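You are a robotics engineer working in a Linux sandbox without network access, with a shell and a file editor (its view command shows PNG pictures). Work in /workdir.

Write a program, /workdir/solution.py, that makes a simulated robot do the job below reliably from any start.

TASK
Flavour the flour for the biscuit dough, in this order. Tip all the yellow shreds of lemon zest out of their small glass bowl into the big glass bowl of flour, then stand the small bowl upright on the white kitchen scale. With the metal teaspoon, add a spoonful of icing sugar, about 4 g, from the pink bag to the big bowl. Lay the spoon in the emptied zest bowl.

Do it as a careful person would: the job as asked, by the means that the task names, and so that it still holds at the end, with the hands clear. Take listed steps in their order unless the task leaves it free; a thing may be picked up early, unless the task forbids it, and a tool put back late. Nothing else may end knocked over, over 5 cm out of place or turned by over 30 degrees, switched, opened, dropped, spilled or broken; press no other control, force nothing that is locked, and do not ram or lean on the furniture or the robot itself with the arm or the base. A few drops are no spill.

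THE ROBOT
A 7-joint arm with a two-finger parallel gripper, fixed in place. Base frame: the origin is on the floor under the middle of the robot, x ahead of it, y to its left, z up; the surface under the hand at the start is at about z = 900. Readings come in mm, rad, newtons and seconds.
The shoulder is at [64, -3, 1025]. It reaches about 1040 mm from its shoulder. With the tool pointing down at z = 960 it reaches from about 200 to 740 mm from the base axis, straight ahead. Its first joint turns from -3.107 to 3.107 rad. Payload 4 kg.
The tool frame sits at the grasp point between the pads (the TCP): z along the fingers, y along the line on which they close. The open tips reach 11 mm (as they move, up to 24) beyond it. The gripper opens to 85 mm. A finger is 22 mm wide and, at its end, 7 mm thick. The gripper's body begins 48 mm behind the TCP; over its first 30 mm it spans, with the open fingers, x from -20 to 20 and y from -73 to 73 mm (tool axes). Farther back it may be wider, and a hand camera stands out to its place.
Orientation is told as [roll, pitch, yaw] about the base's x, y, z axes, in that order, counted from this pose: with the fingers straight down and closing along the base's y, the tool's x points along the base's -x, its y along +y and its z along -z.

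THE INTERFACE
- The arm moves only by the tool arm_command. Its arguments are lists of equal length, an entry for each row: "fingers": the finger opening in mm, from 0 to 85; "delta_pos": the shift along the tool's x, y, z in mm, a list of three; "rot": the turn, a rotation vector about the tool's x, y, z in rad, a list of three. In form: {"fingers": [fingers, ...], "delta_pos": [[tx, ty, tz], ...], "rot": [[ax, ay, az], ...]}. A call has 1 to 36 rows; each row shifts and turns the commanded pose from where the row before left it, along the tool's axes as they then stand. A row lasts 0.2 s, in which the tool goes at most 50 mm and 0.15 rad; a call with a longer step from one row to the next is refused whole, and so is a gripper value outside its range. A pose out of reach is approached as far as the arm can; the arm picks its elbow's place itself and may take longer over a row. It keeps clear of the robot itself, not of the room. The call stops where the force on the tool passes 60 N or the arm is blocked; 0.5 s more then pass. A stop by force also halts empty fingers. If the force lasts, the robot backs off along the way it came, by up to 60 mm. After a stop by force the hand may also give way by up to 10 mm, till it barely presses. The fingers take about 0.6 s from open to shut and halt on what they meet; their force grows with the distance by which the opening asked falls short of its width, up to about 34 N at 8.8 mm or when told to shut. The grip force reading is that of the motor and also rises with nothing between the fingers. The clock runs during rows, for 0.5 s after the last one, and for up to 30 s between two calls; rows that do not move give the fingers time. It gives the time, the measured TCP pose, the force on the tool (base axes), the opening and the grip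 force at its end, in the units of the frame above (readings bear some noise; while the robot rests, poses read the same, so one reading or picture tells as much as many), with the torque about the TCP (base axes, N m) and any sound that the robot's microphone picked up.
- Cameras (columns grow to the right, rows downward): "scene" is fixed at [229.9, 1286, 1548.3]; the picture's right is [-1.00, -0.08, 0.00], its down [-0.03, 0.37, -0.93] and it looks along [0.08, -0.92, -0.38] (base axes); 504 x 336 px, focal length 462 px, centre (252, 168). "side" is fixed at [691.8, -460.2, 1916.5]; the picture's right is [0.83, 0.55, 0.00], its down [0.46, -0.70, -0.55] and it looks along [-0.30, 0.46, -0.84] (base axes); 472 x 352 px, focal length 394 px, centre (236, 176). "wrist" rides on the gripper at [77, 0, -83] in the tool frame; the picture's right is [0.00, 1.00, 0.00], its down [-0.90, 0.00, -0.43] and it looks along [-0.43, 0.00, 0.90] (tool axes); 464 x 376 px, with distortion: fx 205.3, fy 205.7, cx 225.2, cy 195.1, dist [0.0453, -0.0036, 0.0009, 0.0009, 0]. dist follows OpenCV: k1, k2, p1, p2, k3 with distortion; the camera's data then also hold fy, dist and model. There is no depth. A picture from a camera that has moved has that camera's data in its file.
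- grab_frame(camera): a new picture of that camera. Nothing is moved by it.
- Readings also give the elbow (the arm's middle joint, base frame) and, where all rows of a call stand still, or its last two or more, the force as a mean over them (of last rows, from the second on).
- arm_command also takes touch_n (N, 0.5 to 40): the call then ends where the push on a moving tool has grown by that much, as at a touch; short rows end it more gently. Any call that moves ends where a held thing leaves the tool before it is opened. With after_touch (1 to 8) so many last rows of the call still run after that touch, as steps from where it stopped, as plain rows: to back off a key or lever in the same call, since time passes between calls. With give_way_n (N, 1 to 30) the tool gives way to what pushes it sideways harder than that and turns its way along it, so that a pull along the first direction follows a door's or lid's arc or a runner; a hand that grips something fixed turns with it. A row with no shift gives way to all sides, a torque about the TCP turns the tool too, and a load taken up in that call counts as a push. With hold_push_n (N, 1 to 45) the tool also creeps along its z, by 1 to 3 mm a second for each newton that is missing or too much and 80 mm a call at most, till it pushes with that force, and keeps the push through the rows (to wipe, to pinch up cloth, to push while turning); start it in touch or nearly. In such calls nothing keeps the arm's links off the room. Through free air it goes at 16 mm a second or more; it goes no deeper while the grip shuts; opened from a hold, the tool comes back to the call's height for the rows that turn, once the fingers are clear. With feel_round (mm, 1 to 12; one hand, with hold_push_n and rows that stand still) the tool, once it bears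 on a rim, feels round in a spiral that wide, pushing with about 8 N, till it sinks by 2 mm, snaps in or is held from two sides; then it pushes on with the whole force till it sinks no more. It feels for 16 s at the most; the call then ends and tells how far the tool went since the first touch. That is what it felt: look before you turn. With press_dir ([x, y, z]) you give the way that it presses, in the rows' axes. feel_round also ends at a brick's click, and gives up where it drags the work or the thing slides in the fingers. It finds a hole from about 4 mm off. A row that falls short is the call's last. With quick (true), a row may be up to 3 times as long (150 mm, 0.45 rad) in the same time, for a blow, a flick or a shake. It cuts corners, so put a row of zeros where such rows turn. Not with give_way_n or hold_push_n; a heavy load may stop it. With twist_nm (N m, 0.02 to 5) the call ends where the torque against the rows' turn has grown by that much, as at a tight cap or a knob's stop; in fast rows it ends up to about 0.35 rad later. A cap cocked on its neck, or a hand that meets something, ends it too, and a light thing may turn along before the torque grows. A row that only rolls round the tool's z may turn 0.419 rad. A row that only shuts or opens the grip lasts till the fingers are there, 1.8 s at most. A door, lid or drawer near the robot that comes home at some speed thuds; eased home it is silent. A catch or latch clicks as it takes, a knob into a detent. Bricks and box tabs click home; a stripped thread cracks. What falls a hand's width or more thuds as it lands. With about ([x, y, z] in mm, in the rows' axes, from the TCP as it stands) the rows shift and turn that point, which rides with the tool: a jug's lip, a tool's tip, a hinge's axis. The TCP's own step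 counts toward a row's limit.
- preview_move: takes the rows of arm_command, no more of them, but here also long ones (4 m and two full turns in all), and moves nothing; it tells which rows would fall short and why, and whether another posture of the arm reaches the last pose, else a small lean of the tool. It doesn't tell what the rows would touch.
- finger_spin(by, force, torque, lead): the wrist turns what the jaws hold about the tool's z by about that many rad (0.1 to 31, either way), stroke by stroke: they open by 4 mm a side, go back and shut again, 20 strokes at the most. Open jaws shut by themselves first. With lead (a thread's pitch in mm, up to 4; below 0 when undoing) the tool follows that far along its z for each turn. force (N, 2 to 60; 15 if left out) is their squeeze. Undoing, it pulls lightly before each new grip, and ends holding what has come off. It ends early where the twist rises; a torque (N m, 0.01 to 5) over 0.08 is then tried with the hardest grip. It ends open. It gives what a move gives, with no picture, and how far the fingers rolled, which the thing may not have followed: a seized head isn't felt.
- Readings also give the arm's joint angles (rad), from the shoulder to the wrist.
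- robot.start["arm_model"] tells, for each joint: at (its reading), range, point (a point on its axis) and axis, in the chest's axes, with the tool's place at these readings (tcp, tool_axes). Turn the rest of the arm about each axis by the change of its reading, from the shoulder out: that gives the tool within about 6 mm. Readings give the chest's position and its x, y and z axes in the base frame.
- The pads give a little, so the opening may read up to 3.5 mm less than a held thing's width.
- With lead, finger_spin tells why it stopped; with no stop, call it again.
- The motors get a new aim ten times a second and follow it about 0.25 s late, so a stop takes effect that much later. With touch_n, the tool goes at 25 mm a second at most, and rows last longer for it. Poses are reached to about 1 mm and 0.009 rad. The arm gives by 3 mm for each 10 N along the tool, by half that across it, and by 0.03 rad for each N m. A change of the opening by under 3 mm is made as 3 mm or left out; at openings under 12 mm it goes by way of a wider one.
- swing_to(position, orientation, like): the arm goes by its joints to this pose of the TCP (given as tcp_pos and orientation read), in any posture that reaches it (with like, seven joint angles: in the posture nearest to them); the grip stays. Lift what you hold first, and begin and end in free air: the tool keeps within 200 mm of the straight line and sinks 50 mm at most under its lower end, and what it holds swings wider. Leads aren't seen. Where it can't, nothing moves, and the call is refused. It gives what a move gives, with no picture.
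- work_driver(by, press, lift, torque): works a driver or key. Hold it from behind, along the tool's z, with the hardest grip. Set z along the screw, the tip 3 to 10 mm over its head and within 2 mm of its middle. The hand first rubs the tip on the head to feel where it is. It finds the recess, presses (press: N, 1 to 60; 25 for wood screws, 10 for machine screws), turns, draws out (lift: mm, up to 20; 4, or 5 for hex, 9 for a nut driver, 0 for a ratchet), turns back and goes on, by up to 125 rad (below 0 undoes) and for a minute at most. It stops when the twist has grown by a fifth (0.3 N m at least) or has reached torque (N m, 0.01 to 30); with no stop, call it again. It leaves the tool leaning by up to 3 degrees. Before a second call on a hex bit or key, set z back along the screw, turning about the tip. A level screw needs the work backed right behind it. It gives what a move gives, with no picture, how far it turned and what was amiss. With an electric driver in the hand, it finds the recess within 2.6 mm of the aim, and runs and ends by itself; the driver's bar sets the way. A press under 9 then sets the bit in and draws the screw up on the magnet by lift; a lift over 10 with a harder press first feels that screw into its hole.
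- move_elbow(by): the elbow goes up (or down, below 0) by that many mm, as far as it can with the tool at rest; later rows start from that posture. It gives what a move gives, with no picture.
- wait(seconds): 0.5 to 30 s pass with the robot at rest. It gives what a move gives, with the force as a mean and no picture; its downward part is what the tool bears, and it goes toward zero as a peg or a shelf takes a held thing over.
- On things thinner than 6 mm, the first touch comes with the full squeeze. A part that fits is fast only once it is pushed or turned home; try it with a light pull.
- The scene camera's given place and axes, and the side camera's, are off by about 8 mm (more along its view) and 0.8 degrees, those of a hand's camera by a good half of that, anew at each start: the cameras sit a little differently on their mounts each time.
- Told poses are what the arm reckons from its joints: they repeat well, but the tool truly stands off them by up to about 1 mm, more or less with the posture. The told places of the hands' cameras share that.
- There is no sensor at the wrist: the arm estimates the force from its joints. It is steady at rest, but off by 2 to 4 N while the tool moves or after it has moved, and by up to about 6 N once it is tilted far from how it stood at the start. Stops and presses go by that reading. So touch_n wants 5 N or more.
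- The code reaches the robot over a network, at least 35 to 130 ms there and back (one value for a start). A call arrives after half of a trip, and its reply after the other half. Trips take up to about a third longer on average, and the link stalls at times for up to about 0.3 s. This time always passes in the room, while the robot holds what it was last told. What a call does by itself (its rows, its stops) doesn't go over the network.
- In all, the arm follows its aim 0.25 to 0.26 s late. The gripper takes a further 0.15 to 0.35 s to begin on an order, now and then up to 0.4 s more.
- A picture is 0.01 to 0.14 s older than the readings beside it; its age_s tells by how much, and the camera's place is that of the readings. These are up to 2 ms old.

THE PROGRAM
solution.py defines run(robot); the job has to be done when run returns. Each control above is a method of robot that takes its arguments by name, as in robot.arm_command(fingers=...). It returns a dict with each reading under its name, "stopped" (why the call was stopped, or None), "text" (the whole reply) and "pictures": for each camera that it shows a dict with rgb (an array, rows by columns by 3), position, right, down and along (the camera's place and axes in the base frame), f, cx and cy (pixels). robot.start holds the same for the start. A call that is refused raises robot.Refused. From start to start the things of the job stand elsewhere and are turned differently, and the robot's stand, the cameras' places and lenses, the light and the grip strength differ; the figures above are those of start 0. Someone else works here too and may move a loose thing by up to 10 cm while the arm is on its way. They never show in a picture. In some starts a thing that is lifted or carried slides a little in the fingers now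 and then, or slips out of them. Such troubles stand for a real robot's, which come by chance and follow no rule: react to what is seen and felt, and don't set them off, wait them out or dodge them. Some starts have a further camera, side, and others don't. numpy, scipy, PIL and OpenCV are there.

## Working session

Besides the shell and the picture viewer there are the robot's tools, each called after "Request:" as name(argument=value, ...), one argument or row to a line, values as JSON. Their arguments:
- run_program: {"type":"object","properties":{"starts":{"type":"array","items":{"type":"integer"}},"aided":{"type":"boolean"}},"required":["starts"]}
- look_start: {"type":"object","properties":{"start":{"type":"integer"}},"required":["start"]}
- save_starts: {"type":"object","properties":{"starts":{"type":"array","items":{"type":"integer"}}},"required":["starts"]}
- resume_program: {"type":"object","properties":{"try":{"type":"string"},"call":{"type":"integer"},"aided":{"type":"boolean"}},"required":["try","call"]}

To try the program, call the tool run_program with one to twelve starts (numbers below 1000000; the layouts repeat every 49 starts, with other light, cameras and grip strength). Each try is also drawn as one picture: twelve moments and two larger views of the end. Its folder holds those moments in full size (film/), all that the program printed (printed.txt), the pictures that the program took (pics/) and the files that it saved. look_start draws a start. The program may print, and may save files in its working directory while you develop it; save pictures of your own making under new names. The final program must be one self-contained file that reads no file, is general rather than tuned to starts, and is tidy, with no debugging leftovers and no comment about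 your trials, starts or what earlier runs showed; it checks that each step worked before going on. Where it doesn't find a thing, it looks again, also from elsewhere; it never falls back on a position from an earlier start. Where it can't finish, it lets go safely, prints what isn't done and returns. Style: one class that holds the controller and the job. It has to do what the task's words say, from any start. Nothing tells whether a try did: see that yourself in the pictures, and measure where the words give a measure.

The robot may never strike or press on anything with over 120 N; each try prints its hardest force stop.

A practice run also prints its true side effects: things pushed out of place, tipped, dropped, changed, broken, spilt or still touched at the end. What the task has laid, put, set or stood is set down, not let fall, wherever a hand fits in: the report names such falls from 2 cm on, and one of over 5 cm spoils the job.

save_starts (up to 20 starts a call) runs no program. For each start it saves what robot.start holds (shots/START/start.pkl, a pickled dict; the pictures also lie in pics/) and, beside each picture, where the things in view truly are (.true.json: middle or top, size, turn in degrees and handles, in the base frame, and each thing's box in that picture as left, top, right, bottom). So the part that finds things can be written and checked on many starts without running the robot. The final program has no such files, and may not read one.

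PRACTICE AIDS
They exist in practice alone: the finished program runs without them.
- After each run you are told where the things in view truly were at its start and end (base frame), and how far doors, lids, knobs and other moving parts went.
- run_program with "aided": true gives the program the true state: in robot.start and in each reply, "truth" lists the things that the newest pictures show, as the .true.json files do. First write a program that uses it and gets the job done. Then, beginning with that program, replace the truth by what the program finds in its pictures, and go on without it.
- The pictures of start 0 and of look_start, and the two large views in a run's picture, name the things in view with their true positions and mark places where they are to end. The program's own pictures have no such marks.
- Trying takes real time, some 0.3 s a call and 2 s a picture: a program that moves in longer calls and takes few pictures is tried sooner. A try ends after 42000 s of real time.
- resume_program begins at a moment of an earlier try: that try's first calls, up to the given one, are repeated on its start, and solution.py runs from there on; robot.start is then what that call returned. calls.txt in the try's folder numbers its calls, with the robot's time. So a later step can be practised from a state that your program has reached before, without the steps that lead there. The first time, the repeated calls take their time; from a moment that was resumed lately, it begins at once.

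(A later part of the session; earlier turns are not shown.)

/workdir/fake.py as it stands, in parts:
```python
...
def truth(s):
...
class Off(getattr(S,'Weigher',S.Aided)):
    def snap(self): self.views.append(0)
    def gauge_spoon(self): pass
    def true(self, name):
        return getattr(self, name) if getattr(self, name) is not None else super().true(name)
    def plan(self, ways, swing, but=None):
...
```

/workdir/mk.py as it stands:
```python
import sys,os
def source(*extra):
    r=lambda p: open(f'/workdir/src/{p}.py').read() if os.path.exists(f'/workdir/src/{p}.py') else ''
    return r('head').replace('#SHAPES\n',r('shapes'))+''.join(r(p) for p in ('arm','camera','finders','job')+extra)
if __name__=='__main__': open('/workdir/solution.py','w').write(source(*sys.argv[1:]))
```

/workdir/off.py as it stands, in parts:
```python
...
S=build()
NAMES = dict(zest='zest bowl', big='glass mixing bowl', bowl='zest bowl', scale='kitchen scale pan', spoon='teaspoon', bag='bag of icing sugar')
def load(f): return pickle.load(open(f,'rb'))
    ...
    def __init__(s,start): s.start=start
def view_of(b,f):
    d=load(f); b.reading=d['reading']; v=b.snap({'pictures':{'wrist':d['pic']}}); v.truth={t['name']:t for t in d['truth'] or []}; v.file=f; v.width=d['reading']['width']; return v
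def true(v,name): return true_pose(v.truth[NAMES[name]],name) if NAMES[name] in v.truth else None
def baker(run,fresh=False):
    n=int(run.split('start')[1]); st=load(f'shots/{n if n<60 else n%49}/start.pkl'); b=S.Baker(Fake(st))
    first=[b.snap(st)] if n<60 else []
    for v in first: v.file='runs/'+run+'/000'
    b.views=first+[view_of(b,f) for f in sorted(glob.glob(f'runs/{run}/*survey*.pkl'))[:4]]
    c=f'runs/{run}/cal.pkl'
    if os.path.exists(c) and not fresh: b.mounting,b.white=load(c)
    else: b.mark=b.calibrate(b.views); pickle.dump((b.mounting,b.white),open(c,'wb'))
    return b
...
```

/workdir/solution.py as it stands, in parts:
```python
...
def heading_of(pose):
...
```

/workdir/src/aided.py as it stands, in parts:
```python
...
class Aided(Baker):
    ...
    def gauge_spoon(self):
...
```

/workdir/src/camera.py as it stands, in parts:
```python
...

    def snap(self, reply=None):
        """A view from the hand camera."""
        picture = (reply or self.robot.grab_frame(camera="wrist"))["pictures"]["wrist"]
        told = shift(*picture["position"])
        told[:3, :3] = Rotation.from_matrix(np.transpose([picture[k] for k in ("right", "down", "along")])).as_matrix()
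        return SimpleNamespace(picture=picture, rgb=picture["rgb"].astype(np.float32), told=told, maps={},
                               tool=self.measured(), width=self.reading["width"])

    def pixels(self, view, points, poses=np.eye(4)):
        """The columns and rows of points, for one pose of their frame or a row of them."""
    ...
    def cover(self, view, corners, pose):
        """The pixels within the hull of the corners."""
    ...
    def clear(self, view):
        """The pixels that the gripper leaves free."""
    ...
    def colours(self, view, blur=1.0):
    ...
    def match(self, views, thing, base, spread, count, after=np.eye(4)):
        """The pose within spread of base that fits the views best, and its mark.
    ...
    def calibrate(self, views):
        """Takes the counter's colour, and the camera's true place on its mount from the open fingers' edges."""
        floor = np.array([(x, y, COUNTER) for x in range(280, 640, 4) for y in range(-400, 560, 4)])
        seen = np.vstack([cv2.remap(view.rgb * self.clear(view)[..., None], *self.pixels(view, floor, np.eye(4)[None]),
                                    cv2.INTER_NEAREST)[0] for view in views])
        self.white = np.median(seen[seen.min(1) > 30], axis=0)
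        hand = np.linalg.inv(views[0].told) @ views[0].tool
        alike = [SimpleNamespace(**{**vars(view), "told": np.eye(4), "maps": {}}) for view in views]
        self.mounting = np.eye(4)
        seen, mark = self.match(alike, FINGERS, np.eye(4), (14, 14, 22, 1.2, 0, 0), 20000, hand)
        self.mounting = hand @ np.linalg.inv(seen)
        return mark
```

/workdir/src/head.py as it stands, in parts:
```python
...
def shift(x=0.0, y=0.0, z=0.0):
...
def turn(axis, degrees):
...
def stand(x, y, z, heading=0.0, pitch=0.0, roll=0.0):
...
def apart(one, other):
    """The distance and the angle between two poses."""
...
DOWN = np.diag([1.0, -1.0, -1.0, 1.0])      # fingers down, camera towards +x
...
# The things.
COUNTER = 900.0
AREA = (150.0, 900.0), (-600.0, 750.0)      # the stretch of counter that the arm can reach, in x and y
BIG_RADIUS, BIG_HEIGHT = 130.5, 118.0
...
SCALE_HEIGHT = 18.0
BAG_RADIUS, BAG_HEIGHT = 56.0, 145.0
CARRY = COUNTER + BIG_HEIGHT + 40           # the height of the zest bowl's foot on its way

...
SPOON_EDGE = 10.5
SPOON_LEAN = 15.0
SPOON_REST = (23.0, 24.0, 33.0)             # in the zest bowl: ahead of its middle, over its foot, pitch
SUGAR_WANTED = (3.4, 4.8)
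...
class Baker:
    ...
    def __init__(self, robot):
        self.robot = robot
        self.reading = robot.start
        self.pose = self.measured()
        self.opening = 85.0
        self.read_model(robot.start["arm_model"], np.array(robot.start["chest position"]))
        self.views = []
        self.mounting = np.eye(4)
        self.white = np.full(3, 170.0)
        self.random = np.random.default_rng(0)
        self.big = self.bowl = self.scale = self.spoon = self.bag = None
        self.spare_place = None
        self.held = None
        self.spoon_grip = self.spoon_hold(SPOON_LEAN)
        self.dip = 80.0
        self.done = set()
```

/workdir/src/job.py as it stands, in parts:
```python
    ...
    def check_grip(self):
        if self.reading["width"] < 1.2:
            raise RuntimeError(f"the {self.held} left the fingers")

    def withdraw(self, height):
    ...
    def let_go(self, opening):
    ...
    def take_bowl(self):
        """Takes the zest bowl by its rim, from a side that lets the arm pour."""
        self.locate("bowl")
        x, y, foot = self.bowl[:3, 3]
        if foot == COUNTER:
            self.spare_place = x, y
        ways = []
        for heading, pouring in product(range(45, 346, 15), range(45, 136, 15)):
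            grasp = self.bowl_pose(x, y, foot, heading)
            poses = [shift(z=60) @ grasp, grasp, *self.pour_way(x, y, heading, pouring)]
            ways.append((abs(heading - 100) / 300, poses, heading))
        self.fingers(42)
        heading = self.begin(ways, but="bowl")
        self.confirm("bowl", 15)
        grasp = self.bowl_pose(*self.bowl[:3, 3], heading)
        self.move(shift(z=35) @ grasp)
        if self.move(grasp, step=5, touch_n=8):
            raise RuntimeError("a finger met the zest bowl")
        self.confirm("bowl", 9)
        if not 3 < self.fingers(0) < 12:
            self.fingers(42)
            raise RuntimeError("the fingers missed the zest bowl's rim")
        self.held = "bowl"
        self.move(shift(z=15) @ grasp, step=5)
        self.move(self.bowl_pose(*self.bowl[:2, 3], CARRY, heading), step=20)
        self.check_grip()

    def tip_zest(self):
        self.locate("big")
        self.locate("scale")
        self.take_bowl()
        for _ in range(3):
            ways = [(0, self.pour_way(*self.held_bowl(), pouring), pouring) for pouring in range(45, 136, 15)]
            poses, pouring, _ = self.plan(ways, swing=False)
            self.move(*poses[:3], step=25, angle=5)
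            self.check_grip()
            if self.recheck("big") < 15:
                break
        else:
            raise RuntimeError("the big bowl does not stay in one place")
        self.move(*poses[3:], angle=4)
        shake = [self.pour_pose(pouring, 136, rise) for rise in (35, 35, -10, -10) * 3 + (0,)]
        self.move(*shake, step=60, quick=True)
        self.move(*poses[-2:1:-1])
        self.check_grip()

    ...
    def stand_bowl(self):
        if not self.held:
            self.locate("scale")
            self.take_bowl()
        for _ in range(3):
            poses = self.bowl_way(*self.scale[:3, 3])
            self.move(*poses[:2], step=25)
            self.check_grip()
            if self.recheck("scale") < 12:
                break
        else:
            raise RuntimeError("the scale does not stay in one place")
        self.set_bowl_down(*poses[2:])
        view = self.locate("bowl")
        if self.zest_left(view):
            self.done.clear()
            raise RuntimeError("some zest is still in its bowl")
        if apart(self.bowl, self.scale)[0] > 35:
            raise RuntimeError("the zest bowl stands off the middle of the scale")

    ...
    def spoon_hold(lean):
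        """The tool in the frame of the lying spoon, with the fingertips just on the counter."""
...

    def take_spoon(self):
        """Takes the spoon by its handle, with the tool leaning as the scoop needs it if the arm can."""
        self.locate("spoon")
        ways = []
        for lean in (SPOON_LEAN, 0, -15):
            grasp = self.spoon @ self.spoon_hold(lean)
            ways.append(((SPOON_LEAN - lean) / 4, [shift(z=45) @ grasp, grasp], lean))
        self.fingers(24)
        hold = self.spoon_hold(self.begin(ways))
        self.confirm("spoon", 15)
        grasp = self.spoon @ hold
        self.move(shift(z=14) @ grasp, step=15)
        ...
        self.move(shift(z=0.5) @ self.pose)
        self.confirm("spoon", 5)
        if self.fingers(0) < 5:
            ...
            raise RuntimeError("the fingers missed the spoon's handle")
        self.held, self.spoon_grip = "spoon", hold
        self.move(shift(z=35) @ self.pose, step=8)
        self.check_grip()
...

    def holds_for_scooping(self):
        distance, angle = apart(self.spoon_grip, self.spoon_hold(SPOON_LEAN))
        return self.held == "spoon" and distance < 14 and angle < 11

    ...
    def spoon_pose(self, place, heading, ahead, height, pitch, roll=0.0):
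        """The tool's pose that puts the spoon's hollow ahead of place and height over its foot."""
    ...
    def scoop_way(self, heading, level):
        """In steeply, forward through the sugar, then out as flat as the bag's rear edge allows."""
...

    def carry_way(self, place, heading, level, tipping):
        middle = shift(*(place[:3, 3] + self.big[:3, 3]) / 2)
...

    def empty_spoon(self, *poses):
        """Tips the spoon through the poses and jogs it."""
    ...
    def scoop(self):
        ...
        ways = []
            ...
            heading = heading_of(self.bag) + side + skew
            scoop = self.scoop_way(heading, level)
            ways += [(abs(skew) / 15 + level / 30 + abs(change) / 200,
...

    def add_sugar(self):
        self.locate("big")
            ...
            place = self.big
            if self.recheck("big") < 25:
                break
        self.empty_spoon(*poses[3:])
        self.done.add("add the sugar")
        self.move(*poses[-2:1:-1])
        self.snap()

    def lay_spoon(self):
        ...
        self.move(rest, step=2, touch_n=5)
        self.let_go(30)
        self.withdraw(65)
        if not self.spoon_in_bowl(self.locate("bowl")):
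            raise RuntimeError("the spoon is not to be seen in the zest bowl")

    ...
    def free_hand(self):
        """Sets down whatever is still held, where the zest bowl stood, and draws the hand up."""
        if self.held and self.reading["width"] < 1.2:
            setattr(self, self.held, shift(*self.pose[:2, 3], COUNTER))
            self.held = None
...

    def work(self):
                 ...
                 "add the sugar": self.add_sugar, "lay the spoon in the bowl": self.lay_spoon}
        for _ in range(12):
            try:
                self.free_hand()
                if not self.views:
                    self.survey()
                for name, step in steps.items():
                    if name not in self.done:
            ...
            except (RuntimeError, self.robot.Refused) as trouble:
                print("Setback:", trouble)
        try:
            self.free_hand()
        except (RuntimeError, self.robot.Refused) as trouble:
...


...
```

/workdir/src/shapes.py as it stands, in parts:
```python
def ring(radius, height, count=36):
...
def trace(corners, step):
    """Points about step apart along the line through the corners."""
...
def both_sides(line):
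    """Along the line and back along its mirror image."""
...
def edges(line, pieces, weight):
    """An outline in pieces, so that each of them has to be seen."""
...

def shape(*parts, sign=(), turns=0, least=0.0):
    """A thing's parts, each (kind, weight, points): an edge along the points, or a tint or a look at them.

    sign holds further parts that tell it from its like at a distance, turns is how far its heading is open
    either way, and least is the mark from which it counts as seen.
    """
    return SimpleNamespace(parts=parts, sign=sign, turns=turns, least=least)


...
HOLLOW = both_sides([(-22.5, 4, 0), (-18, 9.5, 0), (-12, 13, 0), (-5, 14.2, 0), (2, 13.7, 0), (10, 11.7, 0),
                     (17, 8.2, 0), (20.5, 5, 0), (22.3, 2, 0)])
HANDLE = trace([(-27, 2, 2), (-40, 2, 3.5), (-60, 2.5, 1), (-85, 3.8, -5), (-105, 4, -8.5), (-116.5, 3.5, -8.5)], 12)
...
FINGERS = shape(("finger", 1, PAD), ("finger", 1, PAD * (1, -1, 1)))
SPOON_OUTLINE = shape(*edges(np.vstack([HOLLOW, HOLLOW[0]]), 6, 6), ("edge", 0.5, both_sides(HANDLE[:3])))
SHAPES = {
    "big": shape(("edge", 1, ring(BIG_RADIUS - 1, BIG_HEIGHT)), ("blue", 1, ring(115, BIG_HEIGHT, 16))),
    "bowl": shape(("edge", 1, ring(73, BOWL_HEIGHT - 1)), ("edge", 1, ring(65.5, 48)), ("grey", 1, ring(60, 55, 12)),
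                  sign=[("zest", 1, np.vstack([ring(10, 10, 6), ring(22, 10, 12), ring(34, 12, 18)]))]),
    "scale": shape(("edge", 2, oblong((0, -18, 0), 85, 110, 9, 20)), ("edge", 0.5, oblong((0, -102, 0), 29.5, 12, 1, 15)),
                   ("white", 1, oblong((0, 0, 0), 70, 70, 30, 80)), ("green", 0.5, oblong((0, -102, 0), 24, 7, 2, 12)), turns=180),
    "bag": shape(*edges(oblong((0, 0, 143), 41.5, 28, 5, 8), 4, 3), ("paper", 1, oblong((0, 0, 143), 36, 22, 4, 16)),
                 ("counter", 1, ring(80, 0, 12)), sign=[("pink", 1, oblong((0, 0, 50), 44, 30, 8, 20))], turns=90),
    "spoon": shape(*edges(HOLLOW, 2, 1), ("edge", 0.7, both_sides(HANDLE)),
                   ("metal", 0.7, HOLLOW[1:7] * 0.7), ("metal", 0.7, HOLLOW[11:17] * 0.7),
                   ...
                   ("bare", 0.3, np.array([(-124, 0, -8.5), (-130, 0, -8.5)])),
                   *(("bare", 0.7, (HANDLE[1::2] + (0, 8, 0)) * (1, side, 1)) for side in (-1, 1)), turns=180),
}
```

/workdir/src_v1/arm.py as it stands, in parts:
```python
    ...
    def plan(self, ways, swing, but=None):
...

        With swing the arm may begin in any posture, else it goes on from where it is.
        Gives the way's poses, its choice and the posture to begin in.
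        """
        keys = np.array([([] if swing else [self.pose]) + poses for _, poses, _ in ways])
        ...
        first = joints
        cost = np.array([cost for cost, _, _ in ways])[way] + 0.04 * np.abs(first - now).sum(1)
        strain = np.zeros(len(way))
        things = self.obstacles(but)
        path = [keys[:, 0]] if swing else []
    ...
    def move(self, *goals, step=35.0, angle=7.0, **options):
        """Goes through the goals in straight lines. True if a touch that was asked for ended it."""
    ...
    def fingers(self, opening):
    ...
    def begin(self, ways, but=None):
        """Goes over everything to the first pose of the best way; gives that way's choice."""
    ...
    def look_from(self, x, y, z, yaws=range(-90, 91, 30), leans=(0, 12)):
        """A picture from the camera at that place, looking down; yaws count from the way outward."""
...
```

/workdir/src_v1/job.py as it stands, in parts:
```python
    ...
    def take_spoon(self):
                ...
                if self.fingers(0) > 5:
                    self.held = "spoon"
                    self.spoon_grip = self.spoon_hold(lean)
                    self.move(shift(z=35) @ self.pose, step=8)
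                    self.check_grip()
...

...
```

```bash
cd /workdir && export OMP_NUM_THREADS=1 OPENBLAS_NUM_THREADS=1 && cat > t/ga.py <<'E'
import sys; sys.path.insert(0,'.')
from off import *
from multiprocessing import Pool
np.set_printoptions(suppress=True,linewidth=200)
H=S.HOLLOW; O=np.vstack([H,H[0]]); D=S.trace(O,3)
V={'a':(S.shape(*S.edges(O,4,2),("edge",1,S.HANDLE),("edge",1,S.HANDLE*(1,-1,1))),2),
'b':(S.shape(*S.edges(O,6,6),("edge",.5,S.HANDLE),("edge",.5,S.HANDLE*(1,-1,1))),2),
'c':(S.shape(*S.edges(D,6,6),("edge",.5,S.HANDLE),("edge",.5,S.HANDLE*(1,-1,1))),2),
'd':(S.shape(*S.edges(D,6,6),("edge",.5,S.HANDLE),("edge",.5,S.HANDLE*(1,-1,1))),1),
'e':(S.shape(*S.edges(D*(1,1.02,1),6,6),("edge",.5,S.HANDLE),("edge",.5,S.HANDLE*(1,-1,1))),1),
'f':(S.shape(*S.edges(D*(1.02,1.02,1),6,6),("edge",.5,S.HANDLE),("edge",.5,S.HANDLE*(1,-1,1))),2),
}
def one(f):
    b=baker(f.split('/')[1]); v=view_of(b,f)
    if v.width<4.5 or 'teaspoon' not in v.truth or f.split('/')[1][4:] in('start34','start25','start39'): return
    t=v.truth['teaspoon']; out={}
    base=v.tool@np.linalg.inv(b.spoon_hold(15))@S.shift(-73)
    for k,(th,z) in V.items():
        p,m=b.match([v],th,base,(30,2,z,2,20,0),5000,S.shift(73))
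        d=np.linalg.inv(p)@[*t['centre'],1]
        out[k]=np.r_[d[:3]-(-47,0,-3.5),np.degrees(np.arccos(p[2,2]))-t['tilt'],m]
    p=base@S.shift(73); d=np.linalg.inv(p)@[*t['centre'],1]
    out['nominal']=np.r_[d[:3]-(-47,0,-3.5),np.degrees(np.arccos(p[2,2]))-t['tilt'],0]
    return out
fs=sorted(glob.glob('runs/*/*gauge_spoon.pkl'))
cv2.setNumThreads(1)
with Pool(2) as P: R=[r for r in P.map(one,fs) if r]
for k in R[0]:
    e=np.array([r[k] for r in R]); print(k,len(e),*[np.percentile(e[:,i],(0,10,50,90,100)).round(1 if i<4 else 2) for i in (0,2,3,4)])
E
python t/ga.py
```

```text
a 84 [-5.9 -4.  -1.1  0.3  1.2] [-8.9 -0.6  0.6  2.9  4.7] [-25.7  -3.4  -0.1   3.9   6.7] [0.27 0.33 0.37 0.43 0.48]
b 84 [-5.8 -3.2 -1.1  0.3  1.4] [-2.2 -1.1  0.3  2.3  4.7] [-7.9 -3.1 -0.2  1.6  7.1] [0.28 0.34 0.42 0.51 0.57]
c 84 [-7.6 -3.9 -1.2 -0.   1.4] [-1.9 -0.9  0.5  2.3  3.6] [-7.5 -2.6 -0.   2.4  8.3] [0.24 0.32 0.39 0.47 0.55]
d 84 [-7.5 -3.6 -1.2  0.   1.3] [-7.4 -0.5  0.3  1.9  3.4] [-21.5  -2.6   0.1   1.4   8.4] [0.24 0.32 0.39 0.47 0.55]
e 84 [-8.1 -4.5 -1.4 -0.2  0.5] [-7.6 -0.   0.9  2.2  3.2] [-25.6  -1.7   0.4   2.5   9.1] [0.24 0.32 0.39 0.46 0.54]
f 84 [-16.   -5.   -1.8  -0.5   1. ] [-13.3  -0.1   1.4   3.1   4.1] [-15.9  -2.    1.1   4.8  10.7] [0.23 0.32 0.39 0.47 0.55]
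nominal 84 [-20.7  -5.1   0.1   0.8   1.6] [-7.5 -0.9  0.2  1.6  9.5] [-18.2  -3.2  -0.1   0.3  15.2] [0. 0. 0. 0. 0.]
```

```bash
cd /workdir && export OMP_NUM_THREADS=1 OPENBLAS_NUM_THREADS=1 && cp -r src src_v2 && python - <<'E'
s=open('src/shapes.py').read()
s=s.replace('''def shape(*parts, sign=(), turns=0, least=0.0):
    """A thing's parts, each (kind, weight, points): an edge along the points, or a tint or a look at them.

    sign holds further parts that tell it from its like at a distance, turns is how far its heading is open
    either way, and least is the mark from which it counts as seen.
    """
    return SimpleNamespace(parts=parts, sign=sign, turns=turns, least=least)
''','''def shape(*parts, sign=(), turns=0, level=0.0, view=0.0, least=0.0):
    """A thing's parts, each (kind, weight, points): an edge along the points, or a tint or a look at them.

    sign holds further parts that tell it from its like at a distance, and turns is how far its heading is
    open either way. Its frame stands level over the counter, a close look is taken from view over the
    counter, and least is the mark from which it counts as seen.
    """
    return SimpleNamespace(parts=parts, sign=sign, turns=turns, level=level, view=view, least=least)
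''')
s=s.replace('''SPOON_OUTLINE = shape(*edges(np.vstack([HOLLOW, HOLLOW[0]]), 6, 6), ("edge", 0.5, both_sides(HANDLE[:3])))''',
'''SPOON_OUTLINE = shape(*edges(np.vstack([HOLLOW, HOLLOW[0]]), 6, 6), ("edge", 0.5, HANDLE),
                      ("edge", 0.5, HANDLE * (1, -1, 1)), least=0.15)''')
s=s.replace('''ring(115, BIG_HEIGHT, 16))),''','''ring(115, BIG_HEIGHT, 16)),
                 view=400, least=0.25),''')
s=s.replace('''ring(34, 12, 18)]))]),''','''ring(34, 12, 18)]))],
                  view=290, least=0.36),''')
s=s.replace('''24, 7, 2, 12)), turns=180),''','''24, 7, 2, 12)),
                   turns=180, level=SCALE_HEIGHT, view=290, least=0.38),''')
s=s.replace('''44, 30, 8, 20))], turns=90),''','''44, 30, 8, 20))],
                 turns=90, view=350, least=0.3),''')
s=s.replace('''for side in (-1, 1)), turns=180),''','''for side in (-1, 1)),
                   turns=180, level=SPOON_EDGE, view=270, least=0.42),''')
open('src/shapes.py','w').write(s)

s=open('src/head.py').read()
s=s.replace('''CARRY = COUNTER''','''STATIONS = (430, 400, 60), (470, 140, 20), (470, -90, -20), (430, -320, -60)    # x, y and yaw of the survey
CARRY = COUNTER''')
s=s.replace('''        self.views = []
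''','''        self.surveys = self.setbacks = self.pours = 0
''')
s=s.replace('''        self.spoon_grip = self.spoon_hold(SPOON_LEAN)
''','''        self.spoon_grip = self.first_grip = self.spoon_hold(SPOON_LEAN)
        self.spoon_stirred = False
''')
open('src/head.py','w').write(s)

s=open('src/camera.py').read()
s=s.replace('''    def snap(self, reply=None):
        """A view from the hand camera."""
        picture = (reply or self.robot.grab_frame(camera="wrist"))["pictures"]["wrist"]
''','''    def snap(self):
        """A view from the hand camera."""
        picture = self.robot.grab_frame(camera="wrist")["pictures"]["wrist"]
''')
s=s.replace('''        seen, mark = self.match(alike, FINGERS, np.eye(4), (14, 14, 22, 1.2, 0, 0), 20000, hand)
        self.mounting = hand @ np.linalg.inv(seen)
        return mark
''','''        seen, _ = self.match(alike, FINGERS, np.eye(4), (14, 14, 22, 1.2, 0, 0), 20000, hand)
        self.mounting = hand @ np.linalg.inv(seen)
''')
open('src/camera.py','w').write(s)

s=open('src/arm.py').read()
s=s.replace('''        cost = np.array([cost for cost, _, _ in ways])[way] + 0.04 * np.abs(first - now).sum(1)
''','''        cost = np.array([cost for cost, _, _ in ways])[way] + 0.04 * np.abs(first - now).sum(1)
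        cost += 0.05 * self.setbacks * self.random.random(len(way))
''')
s=s.replace('''        With swing the arm may begin in any posture, else it goes on from where it is.
''','''        With swing the arm may begin in any posture, else it goes on from where it is.
        The more setbacks there have been, the more the pick is left to chance.
''')
open('src/arm.py','w').write(s)

s=open('off.py').read()
s=s.replace("def view_of(b,f):\n    d=load(f); b.reading=d['reading']; v=b.snap({'pictures':{'wrist':d['pic']}});","def snap(b,d):\n    b.robot.grab_frame=lambda camera: d\n    return b.snap()\ndef view_of(b,f):\n    d=load(f); b.reading=d['reading']; v=snap(b,{'pictures':{'wrist':d['pic']}});")
s=s.replace("first=[b.snap(st)] if n<60 else []","first=[snap(b,st)] if n<60 else []").replace("b.mark=b.calibrate","b.calibrate")
open('off.py','w').write(s)
E
cat > src/finders.py <<'E'

    # ---- Finding things ----

    def survey(self):
        """Looks over the whole counter, from other places each time, for the things whose place is not known."""
        self.fingers(85)
        dx, dy = self.random.uniform(-60, 60, 2) if self.surveys else (0, 0)
        self.surveys += 1
        views = [self.look_from(x + dx, y + dy, COUNTER + 430, (yaw - 10, yaw + 10)) for x, y, yaw in STATIONS]
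        self.calibrate(views)
        for name, thing in SHAPES.items():
            if getattr(self, name) is None:
                signed = shape(*thing.parts, *(() if name == "bowl" and self.pours else thing.sign))
                middle = shift(*np.mean(AREA, axis=1), COUNTER + thing.level)
                spread = *np.ptp(AREA, axis=1) / 2, 0, thing.turns, 0, 0
                pose, mark = max((self.match([view], signed, middle, spread, 20000 + 700 * thing.turns)
                                  for view in views), key=lambda found: found[1])
                setattr(self, name, pose if mark >= thing.least else None)

    def seek(self, *names):
        for _ in range(3):
            if any(getattr(self, name) is None for name in names):
                self.survey()
        for name in names:
            if getattr(self, name) is None:
                raise RuntimeError(f"the {TITLES[name]} is nowhere to be seen")

    def find(self, name, view, ease=1.0):
        """Finds a thing anew round its last place; gives how far it has moved, or None if it is not seen."""
        thing, last = SHAPES[name], getattr(self, name)
        pose, mark = self.match([view], thing, last, (10, 10, 0, min(thing.turns, 10), 0, 0), 300)
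        other, rival = self.match([view], thing, shift(*last[:3, 3]), (150, 150, 0, thing.turns, 0, 0),
                                  5000 + 200 * thing.turns)
        if rival > mark * (1.0 if apart(pose, other)[0] < 25 else 1.2):
            pose, mark = other, rival
        if mark < ease * thing.least:
            return None
        setattr(self, name, pose)
        return apart(last, pose)[0]

    def locate(self, name):
        """Finds a thing closely, from above; gives that view. One that is not there is sought again."""
        self.fingers(85)
        aside = np.zeros(2)
        for _ in range(5):
            self.seek(name)
            place = getattr(self, name)[:2, 3] + aside
            view = self.look_from(*place * min(1, 680 / np.linalg.norm(place)), COUNTER + SHAPES[name].view)
            moved = self.find(name, view)
            if moved is not None and moved < 50:
                return view
            if moved is None and aside.any():
                setattr(self, name, None)
            aside = self.random.choice((-35, 35), 2) * (moved is None and not aside.any())
        raise RuntimeError(f"the {TITLES[name]} could not be made out")

    def recheck(self, name, view):
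        """How far a thing has moved, from a view in which the hand may hide some of it."""
        moved = self.find(name, view, ease=0.8)
        if moved is None:
            raise RuntimeError(f"the {TITLES[name]} is not where it was")
        return moved

    def confirm(self, name, view, limit):
        if self.recheck(name, view) > limit:
            raise RuntimeError(f"the {TITLES[name]} has moved")

    def gauge_spoon(self, view):
        """Measures how far the spoon has slid and tipped between the pads."""
        pinch = view.tool @ np.linalg.inv(self.first_grip) @ shift(-73)
        spoon, mark = self.match([view], SPOON_OUTLINE, pinch, (30, 2, 2, 2, 20, 0), 6000, shift(73))
        if mark < SPOON_OUTLINE.least or view.width < 4.5:
            raise RuntimeError("the spoon sits askew in the fingers")
        self.spoon_grip = np.linalg.inv(spoon) @ view.tool

    def weigh(self, empty, loaded):
        """The grams of sugar on the spoon, from how much of its hollow the heap covers in two like views."""
        x, y = np.meshgrid(np.arange(-23, 23, 0.5), np.arange(-15, 15, 0.5))
        hollow = np.abs(y) < np.interp(x, *HOLLOW[:9, :2].T, 0, 0) - 0.5
        u, v = self.pixels(loaded, np.c_[x.ravel(), y.ravel(), 0 * x.ravel()],
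                           loaded.tool @ np.linalg.inv(self.spoon_grip))
        before, after = (cv2.remap((view.rgb / self.white).min(-1), u.reshape(x.shape), v.reshape(x.shape),
                                   cv2.INTER_LINEAR) for view in (empty, loaded))
        metal = np.median(before[hollow])
        glare = cv2.dilate(np.uint8(before > 1.35 * metal), np.ones((3, 3))) > 0
        bright = after > max(1.3 * metal, (metal + np.percentile(after[hollow & ~glare], 88)) / 2)
        heap = cv2.morphologyEx(np.uint8(hollow & bright & ~glare), cv2.MORPH_OPEN, np.ones((4, 4)))
        if heap.any():
            cv2.fillConvexPoly(heap, cv2.convexHull(cv2.findNonZero(heap)), 1)
        return 7.2 * heap[hollow].mean()

    def zest_left(self, view):
        """Whether any yellow shows in the small bowl, against the scale's white."""
        inside = (self.cover(view, np.vstack([ring(70, 60), ring(35, 0)]), self.bowl) & self.clear(view)
                  & self.cover(view, SHAPES["scale"].parts[0][2], self.scale))
        _, red, blue = self.colours(view, 0.8)[inside].T
        return inside.any() and (red - blue > np.median(red - blue) + 0.13).sum() > 2

    def spoon_in_bowl(self, view):
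        ahead, height, pitch = SPOON_REST
        _, mark = self.match([view], SPOON_OUTLINE, self.bowl, (15, 15, 8, 180, 10, 0), 30000,
                             stand(ahead, 0, height, 0, pitch))
        return mark >= SPOON_OUTLINE.least
E
python - <<'E'
s=open('src/head.py').read()
s=s.replace('''COUNTER = 900.0
''','''TITLES = {"big": "big bowl", "bowl": "zest bowl", "scale": "scale", "bag": "sugar bag", "spoon": "spoon"}
COUNTER = 900.0
''')
open('src/head.py','w').write(s)

s=open('src/job.py').read()
def rep(a,b):
    global s
    assert s.count(a)==1,(s.count(a),a)
    s=s.replace(a,b)
rep('''            raise RuntimeError(f"the {self.held} left the fingers")''','''            raise RuntimeError(f"the {TITLES[self.held]} left the fingers")''')
rep('''        self.locate("bowl")
        x, y, foot = self.bowl[:3, 3]
''','''        self.seek("bowl")
        if self.bowl[2, 3] == COUNTER:
            self.locate("scale")
        self.locate("bowl")
        x, y, foot = self.bowl[:3, 3]
''')
rep('''        self.confirm("bowl", 15)
        grasp = self.bowl_pose''','''        self.confirm("bowl", self.snap(), 15)
        grasp = self.bowl_pose''')
rep('''        self.confirm("bowl", 9)
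''','')
rep('''        self.locate("big")
        self.locate("scale")
        self.take_bowl()
''','''        self.seek(*SHAPES)
        self.locate("big")
        self.take_bowl()
''')
rep('''self.recheck("big") < 15''','''self.recheck("big", self.snap()) < 20''')
rep('''(35, 35, -10, -10) * 3 + (0,)]
        self.move(*shake, step=60, quick=True)
''','''(35, 35, -10, -10) * 12 + (0,)]
        self.move(*shake, step=60, quick=True)
        self.pours += 1
''')
rep('''            self.locate("scale")
            self.take_bowl()
''','''            self.take_bowl()
''')
rep('''self.recheck("scale") < 12''','''self.recheck("scale", self.snap()) < 12''')
rep('''        view = self.locate("bowl")
        if self.zest_left(view):
''','''        if self.zest_left(self.locate("bowl")) and self.pours < 3:
''')
rep('''    def take_spoon(self):
        """Takes the spoon by its handle, with the tool leaning as the scoop needs it if the arm can."""
        self.locate("spoon")
''','''    def level_spoon(self):
        """A spoon that has been shoved or dropped may lie rolled: a light press on its handle's end rights it."""
        def press(yaw):
            return self.spoon @ stand(-102, 0, -SPOON_EDGE, 0, -8) @ turn("z", yaw) @ DOWN @ shift(z=-24)

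        self.fingers(0)
        yaw = self.begin([(abs(yaw) / 90, [shift(z=50) @ press(yaw), press(yaw)], yaw) for yaw in (0, 90, -90, 180)])
        self.move(shift(z=16) @ press(yaw), step=15)
        self.move(shift(z=-3) @ press(yaw), step=1.5, touch_n=6)
        self.withdraw(40)

    def take_spoon(self):
        """Takes the spoon by its handle, with the tool leaning as the scoop needs it if the arm can."""
        last = self.spoon
        self.locate("spoon")
        if self.spoon_stirred or apart(last, self.spoon)[0] > 15:
            self.level_spoon()
            self.locate("spoon")
        self.spoon_stirred = True
''')
rep('''self.confirm("spoon", 15)''','''self.confirm("spoon", self.snap(), 8)''')
rep('''self.confirm("spoon", 5)''','''self.confirm("spoon", self.snap(), 6)''')
rep('''        self.held, self.spoon_grip = "spoon", hold
''','''        self.held = "spoon"
        self.spoon_grip = self.first_grip = hold
''')
rep('''        self.check_grip()
        self.gauge_spoon()
''','''        self.check_grip()
        self.gauge_spoon(self.snap())
''')
rep('''distance < 14 and angle < 11''','''distance < 18 and angle < 14''')
rep('''    def carry_way(self''','''    def beside_bag(self, heading, level):
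        """From here the camera sees both the spoon and the bag's whole mouth."""
        return self.spoon_pose(stand(*self.bag[:3, 3], heading) @ shift(y=65), heading, 10, 200, level)

    def carry_way(self''')
a=s.index("            scoop = self.scoop_way(heading, level)"); b=s.index("    def add_sugar")
s=s[:a]+'''            poses = [self.beside_bag(heading, level), *self.scoop_way(heading, level)]
            ways += [(abs(skew) / 15 + level / 30 + abs(change) / 200,
                      poses + self.carry_way(self.bag, heading, level, heading + change), (heading, level))
                     for change in (-60, 0, 60)]
        heading, level = self.begin(ways, but="bag")
        for _ in range(10):
            view = self.snap()
            self.confirm("bag", view, 20)
            self.gauge_spoon(view)
            if not self.holds_for_scooping():
                raise RuntimeError("the spoon has slid too far in the fingers")
            poses = self.scoop_way(heading, level)
            self.move(shift(z=30) @ poses[-1], poses[-1], step=20)
            empty = self.snap()
            self.move(poses[0], step=20)
            self.move(poses[1], step=15, angle=4)
            self.move(*poses[2:], step=5, angle=2.5)
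            self.check_grip()
            loaded = self.snap()
            if abs(loaded.width - empty.width) < 0.25:
                grams = self.weigh(empty, loaded)
                if SUGAR_WANTED[0] <= grams <= SUGAR_WANTED[1]:
                    return heading, level
                self.dip = np.clip(self.dip + np.clip(2 * (grams - np.mean(SUGAR_WANTED)), -7, 7), 58, 105)
            self.empty_spoon(*poses[-2:-6:-1], poses[1])
            self.move(poses[0], shift(z=45) @ poses[-1], self.beside_bag(heading, level), step=20)
        raise RuntimeError("no fitting spoonful came out of the bag")

'''+s[b:]
rep('''            if self.recheck("big") < 25:
                break
        self.empty_spoon(*poses[3:])
        self.done.add("add the sugar")
        self.move(*poses[-2:1:-1])
        self.snap()
''','''            loaded = self.snap()
            if (self.find("big", loaded, ease=0.8) or 0) < 25:
                break
        for _ in range(3):
            self.empty_spoon(*poses[3:])
            self.done.add("add the sugar")
            self.move(*poses[-2:1:-1])
            if self.weigh(self.snap(), loaded) > SUGAR_WANTED[0] / 2:
                break
''')
rep('''            self.locate("bowl")
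            self.take_spoon()
''','''            if self.spoon_in_bowl(self.locate("bowl")):
                return
            self.take_spoon()
''')
rep('''        self.confirm("bowl", 15)
        self.gauge_spoon()
''','''        view = self.snap()
        self.confirm("bowl", view, 15)
        self.gauge_spoon(view)
''')
rep('''        self.let_go(30)
''','''        self.let_go(30)
        self.spoon = None
''')
rep('''setattr(self, self.held, shift(*self.pose[:2, 3], COUNTER))''','''setattr(self, self.held, None)''')
rep('''        for _ in range(12):
            try:
                self.free_hand()
                if not self.views:
                    self.survey()
''','''        while self.setbacks < 12:
            try:
                self.free_hand()
''')
rep('''                print("Setback:", trouble)
''','''                print("Setback:", trouble)
                self.setbacks += 1
''')
open('src/job.py','w').write(s)
E
cat fake.py | head -40
```

```text
"""kinematic stand-in for the robot, to test the planning offline"""
import sys, pickle, json, glob, time, numpy as np
import importlib.util
spec = importlib.util.spec_from_file_location('sol', 'solution.py'); S = importlib.util.module_from_spec(spec); spec.loader.exec_module(S)
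from scipy.spatial.transform import Rotation
def truth(s):
    T = {}
    for f in glob.glob(f'shots/{s}/pics/*.true.json'):
        j = json.load(open(f))
        for x in (j if isinstance(j, list) else j['things']): T[x['name']] = x
    return T
class Fake:
    class Refused(Exception): pass
    def __init__(s, n):
        s.start = pickle.load(open(f'shots/{n}/start.pkl', 'rb')); s.truth = truth(n)
        s.k = S.Baker(s); s.q = np.array(s.start['joint angles']); s.pose = s.k.pose.copy(); s.w = 85; s.slack = 9; s.log = []
    def reply(s, stopped=None, text=''):
        return {'stopped': stopped, 'text': text, 'tcp_pos': s.pose[:3, 3].tolist(), 'orientation': Rotation.from_matrix(s.pose[:3, :3] @ S.READ_ZERO).as_euler('xyz').tolist(), 'joint angles': s.q.tolist(), 'width': max(s.w, 7)}
    def arm_command(s, fingers, delta_pos, rot, touch_n=None, **kw):
        s.w = fingers[-1]
        for d, r in zip(delta_pos, rot):
            assert kw.get('quick') or (np.linalg.norm(d) <= 50 and np.linalg.norm(r) <= 0.15)
            T = S.shift(*d); T[:3, :3] = Rotation.from_rotvec(r).as_matrix(); s.pose = s.pose @ T
            q, miss, _ = s.k.inverse(s.q[None], s.pose[None], 6); s.q = q[0]
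            if miss[0] > 5e-3: return s.reply(None, 'out of reach')
            if touch_n and (min((s.pose@[11,0,24,1])[2],(s.pose@[-11,0,24,1])[2]) < 900.3 or (touch_n == 5 and s.b.held == 'bowl' and s.pose[2, 3] < 975 - (18 if s.pose[0,3]<560 else 0))): return s.reply('as much as was asked')
        return s.reply()
    def swing_to(s, position, orientation, like):
        s.pose = S.shift(*position); s.pose[:3, :3] = Rotation.from_euler('xyz', orientation).as_matrix() @ S.READ_ZERO; s.q = np.array(like)
        return s.reply()
class Off(getattr(S,'Weigher',S.Aided)):
    def snap(self): self.views.append(0)
    def gauge_spoon(self): pass
    def true(self, name):
        return getattr(self, name) if getattr(self, name) is not None else super().true(name)
    def plan(self, ways, swing, but=None):
        t = time.time(); r = super().plan(ways, swing, but)
        if r[1] is not None and not isinstance(r[1], np.ndarray): self.robot.log.append((r[1], r[2].round(1).tolist() if '-v' in sys.argv else '', round(time.time() - t, 1)))
        return r
import traceback
```

```bash
cd /workdir && python - <<'E'
s=open('src/job.py').read()
a='''        last = self.spoon
        self.locate("spoon")
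        if self.spoon_stirred or apart(last, self.spoon)[0] > 15:
            self.level_spoon()
            self.locate("spoon")
'''
b='''        for _ in range(3):
            last = self.spoon
            self.locate("spoon")
            if not self.spoon_stirred and apart(last, self.spoon)[0] < 15:
                break
            self.level_spoon()
'''
assert a in s
s=s.replace(a,b).replace('''        self.withdraw(40)

    def take_spoon''','''        self.withdraw(40)
        self.spoon_stirred = False

    def take_spoon''')
open('src/job.py','w').write(s)
E
cat > src/aided.py <<'E'


# ================= development only =================
import pickle, inspect, time
NAMES = dict(big='glass mixing bowl', bowl='zest bowl', scale='kitchen scale pan', spoon='teaspoon', bag='bag of icing sugar')
class Spy:
    def __init__(s, robot):
        s.r = robot; s.start = s.last = robot.start; s.Refused = robot.Refused; s.truth = {}; s.n = 0; s.log = open('log.txt', 'w'); s.tag = ''; s.note(robot.start)
    def note(s, r):
        for t in r.get('truth') or []: s.truth[t['name']] = t
    def who(s):
        return '/'.join(f.function for f in inspect.stack()[2:9][::-1] if f.function not in ('run', '<module>', 'work', '_run_code', '_run_module_code', 'run_path', 'call', '<listcomp>'))
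    def __getattr__(s, k):
        def call(**kw):
            s.n += 1
            try: r = getattr(s.r, k)(**kw)
            except s.Refused as e:
                print(s.n, k, 'REFUSED', e, np.round(kw.get('like', 0), 2), s.who()); raise
            s.note(r)
            if k != 'grab_frame':
                s.last = r
                print(file=s.log, *(s.n, k[:5], 't%.0f' % r['t'], np.round(r['tcp_pos']), 'F', r['contact_force'], 'w', r['width'], 'q', np.round(r['joint angles'], 2), ('like ' + str(np.round(kw['like'], 2))) if 'like' in kw and np.abs(np.array(kw['like']) - r['joint angles']).max() > 0.2 else '', (r['stopped'] or '')[:60], r.get('sound', ''), s.who()), flush=True)
            else:
                s.file = '%03d_%s' % (s.n, s.who().replace('/snap', '').replace('/', '.'))
                pickle.dump(dict(pic=r['pictures'][kw['camera']], truth=r.get('truth'), reading={k: v for k, v in s.last.items() if k not in ('truth', 'pictures')}), open(s.file + '.pkl', 'wb'))
            return r
        return call
def true_pose(t, name):
    if name == 'scale': return stand(*t['top'], t['yaw'])
    if name == 'spoon': return stand(*t['centre'][:2], COUNTER + SPOON_EDGE, t['yaw']) @ shift(47)
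    return stand(*t['centre'][:2], t['foot_top_z'][0] if name == 'bowl' else COUNTER, t['yaw'])
class Dev(Baker):
    def say(self, *a): print(self.robot.n, *a, file=self.robot.log, flush=True)
    def off(self, name):
        t = self.robot.truth.get(NAMES[name]); p = getattr(self, name)
        if t is None or p is None: return None if p is None else p[:2, 3].round()
        d = np.linalg.inv(true_pose(t, name)) @ p; k = SHAPES[name].turns
        return 'err %s h %.0f tilt %s' % (d[:2, 3].round(1), (heading_of(d) + k) % (2 * k) - k if k else 0, t.get('tilt'))
    def match(self, *a):
        r = super().match(*a); self.marks = getattr(self, 'marks', []) + [round(float(r[1]), 2)]; return r
    def survey(self):
        self.marks = []; t = time.process_time(); super().survey()
        self.say('SURVEY', self.marks, 'cpu %.1f' % (time.process_time() - t), *[(n, self.off(n)) for n in SHAPES])
        pickle.dump((self.mounting, self.white), open('cal.pkl', 'wb'))
    def find(self, name, view, ease=1.0):
        self.marks = []; r = super().find(name, view, ease)
        self.say('FIND', name, self.marks, 'moved', r and round(r), self.off(name)); return r
    def gauge_spoon(self, view):
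        self.marks = []; super().gauge_spoon(view)
        d = self.first_grip @ np.linalg.inv(self.spoon_grip); t = self.robot.truth.get('teaspoon'); p = view.tool @ np.linalg.inv(self.spoon_grip)
        self.say('GAUGE', self.marks, d[:3, 3].round(1), 'turn %.0f' % apart(d, np.eye(4))[1], t and ((np.linalg.inv(p) @ [*t['centre'], 1])[:3] - (-47, 0, -3.5)).round(1), t and 'tilt err %.0f' % (np.degrees(np.arccos(p[2, 2])) - t['tilt']))
    def weigh(self, a, b):
        g = super().weigh(a, b); self.say('WEIGH %.1f dip %.0f' % (g, self.dip)); pickle.dump(self.spoon_grip, open('%03d.grip' % self.robot.n, 'wb')); return g
    def zest_left(self, v):
        r = super().zest_left(v); self.say('ZEST', r); return r
    def spoon_in_bowl(self, v):
        self.marks = []; r = super().spoon_in_bowl(v); self.say('INBOWL', r, self.marks); return r
def run(robot):
    Dev(Spy(robot)).work()
E
python mk.py aided && python -c "import ast;ast.parse(open('solution.py').read())" && python -m pyflakes solution.py 2>/dev/null | head
```

```text
(no output)
```

Request:
run_program(
  starts=[0,12],
  aided=true,
)

```text
start 0: the program ran to its end; ended at 295 s after 138 calls; force stops 0; side effects: none; picture: runs/024_start0/film.png
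truly, at the start (base frame, mm): zest bowl middle [390.0, 130.0, 933.0], turned -90.0 degrees; glass mixing bowl middle [480.0, -130.0, 959.0], turned -90.0 degrees; kitchen scale pan top [653.0, 106.0, 918.0], turned -87.0 degrees; teaspoon middle [278.0, 414.0, 907.0], turned -70.0 degrees; bag of icing sugar middle [327.0, -351.0, 969.0], turned -96.0 degrees; kitchen scale tare button middle [552.0, 45.0, 919.0], slid to -0.0 (shut 0.0, open 2.0)
truly, at the end (base frame, mm): zest bowl middle [655.0, 108.0, 951.0], turned -150.0 degrees; glass mixing bowl middle [480.0, -130.0, 959.0], turned -90.0 degrees; kitchen scale pan top [653.0, 106.0, 918.0], turned -87.0 degrees; teaspoon middle [668.0, 98.0, 959.0], turned 136.0 degrees; bag of icing sugar middle [327.0, -351.0, 969.0], turned -96.0 degrees; kitchen scale middle [635.0, 105.0, 909.0], turned -87.0 degrees; kitchen scale tare button middle [552.0, 45.0, 919.0], slid to -0.0 (shut 0.0, open 2.0); filling bowl middle [850.0, 50.0, 927.0], turned -90.0 degrees; icing bowl middle [855.0, 195.0, 927.0], turned -90.0 degrees; pastry brush middle [650.0, 310.0, 906.0], turned -2.0 degrees; open bag of flour middle [1025.0, 50.0, 994.0], turned -96.0 degrees; round biscuit middle [840.0, 366.0, 909.0], turned -90.0 degrees; ring biscuit middle [798.0, 390.0, 909.0], turned -5.0 degrees; amaretto bottle middle [1030.0, 185.0, 1026.0], turned -80.0 degrees; biscuit dough middle [600.0, 450.0, 912.0]; yolk bowl middle [862.0, -252.0, 933.0], turned -20.0 degrees
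truly, parts that move: kitchen scale tare button slides from 0 (shut) to 2 (open) mm: -0 at the start, -0 to -0 on the way, -0 at the end; top baking unit drawer slides from 0 (shut) to 475 (open) mm: 0 at the start, 0 to 0 on the way, 0 at the end; cooker front left knob turns from 180 (shut) to 0 (open) degrees: 180 at the start, 180 to 180 on the way, 180 at the end
Done.

start 12: the program ran to its end; ended at 699 s after 333 calls; force stops 0; side effects: icing sugar was pushed out of place; picture: runs/024_start12/film.png
truly, at the start (base frame, mm): zest bowl middle [440.0, 80.0, 933.0], turned -90.0 degrees; glass mixing bowl middle [530.0, -180.0, 959.0], turned -90.0 degrees; kitchen scale pan top [703.0, 56.0, 918.0], turned -87.0 degrees; teaspoon middle [401.0, 391.0, 907.0], turned 86.0 degrees; bag of icing sugar middle [470.0, -410.0, 969.0], turned -90.0 degrees; kitchen scale tare button middle [602.0, -4.0, 919.0], slid to -0.0 (shut 0.0, open 2.0)
truly, at the end (base frame, mm): zest bowl middle [714.0, 78.0, 951.0], turned -132.0 degrees; glass mixing bowl middle [530.0, -180.0, 959.0], turned -90.0 degrees; kitchen scale pan top [703.0, 56.0, 918.0], turned -87.0 degrees; teaspoon middle [732.0, 69.0, 960.0], turned 150.0 degrees; bag of icing sugar middle [418.0, -406.0, 969.0], turned -104.0 degrees; kitchen scale middle [685.0, 55.0, 909.0], turned -87.0 degrees; kitchen scale tare button middle [602.0, -4.0, 919.0], slid to -0.0 (shut 0.0, open 2.0); pastry brush middle [700.0, 260.0, 906.0], turned -2.0 degrees; filling bowl middle [900.0, 0.0, 927.0], turned -90.0 degrees; icing bowl middle [905.0, 145.0, 927.0], turned -90.0 degrees; ring biscuit middle [848.0, 340.0, 909.0], turned -5.0 degrees; biscuit dough middle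 [650.0, 400.0, 912.0]; round biscuit middle [890.0, 316.0, 909.0], turned -90.0 degrees; lid middle [1080.0, 135.0, 1145.0], turned -80.0 degrees; open bag of flour middle [1075.0, 0.0, 994.0], turned -96.0 degrees; ring biscuit middle [848.0, 390.0, 909.0], turned -22.0 degrees
truly, parts that move: kitchen scale tare button slides from 0 (shut) to 2 (open) mm: -0 at the start, -0 to -0 on the way, -0 at the end; top baking unit drawer slides from 0 (shut) to 475 (open) mm: 0 at the start, 0 to 0 on the way, 0 at the end; right baking cupboard door turns from 0 (shut) to 108 (open) degrees: 0 at the start, 0 to 0 on the way, 0 at the end; cooker front left knob turns from 180 (shut) to 0 (open) degrees: 180 at the start, 180 to 180 on the way, 180 at the end; cooker back left knob turns from 180 (shut) to 0 (open) degrees: 180 at the start, 180 to 180 on the way, 180 at the end; second baking unit drawer slides from 0 (shut) to 475 (open) mm: 0 at the start, 0 to 0 on the way, 0 at the end
Setback: some zest is still in its bowl
Setback: some zest is still in its bowl
Setback: the spoon has slid too far in the fingers
Done.
```

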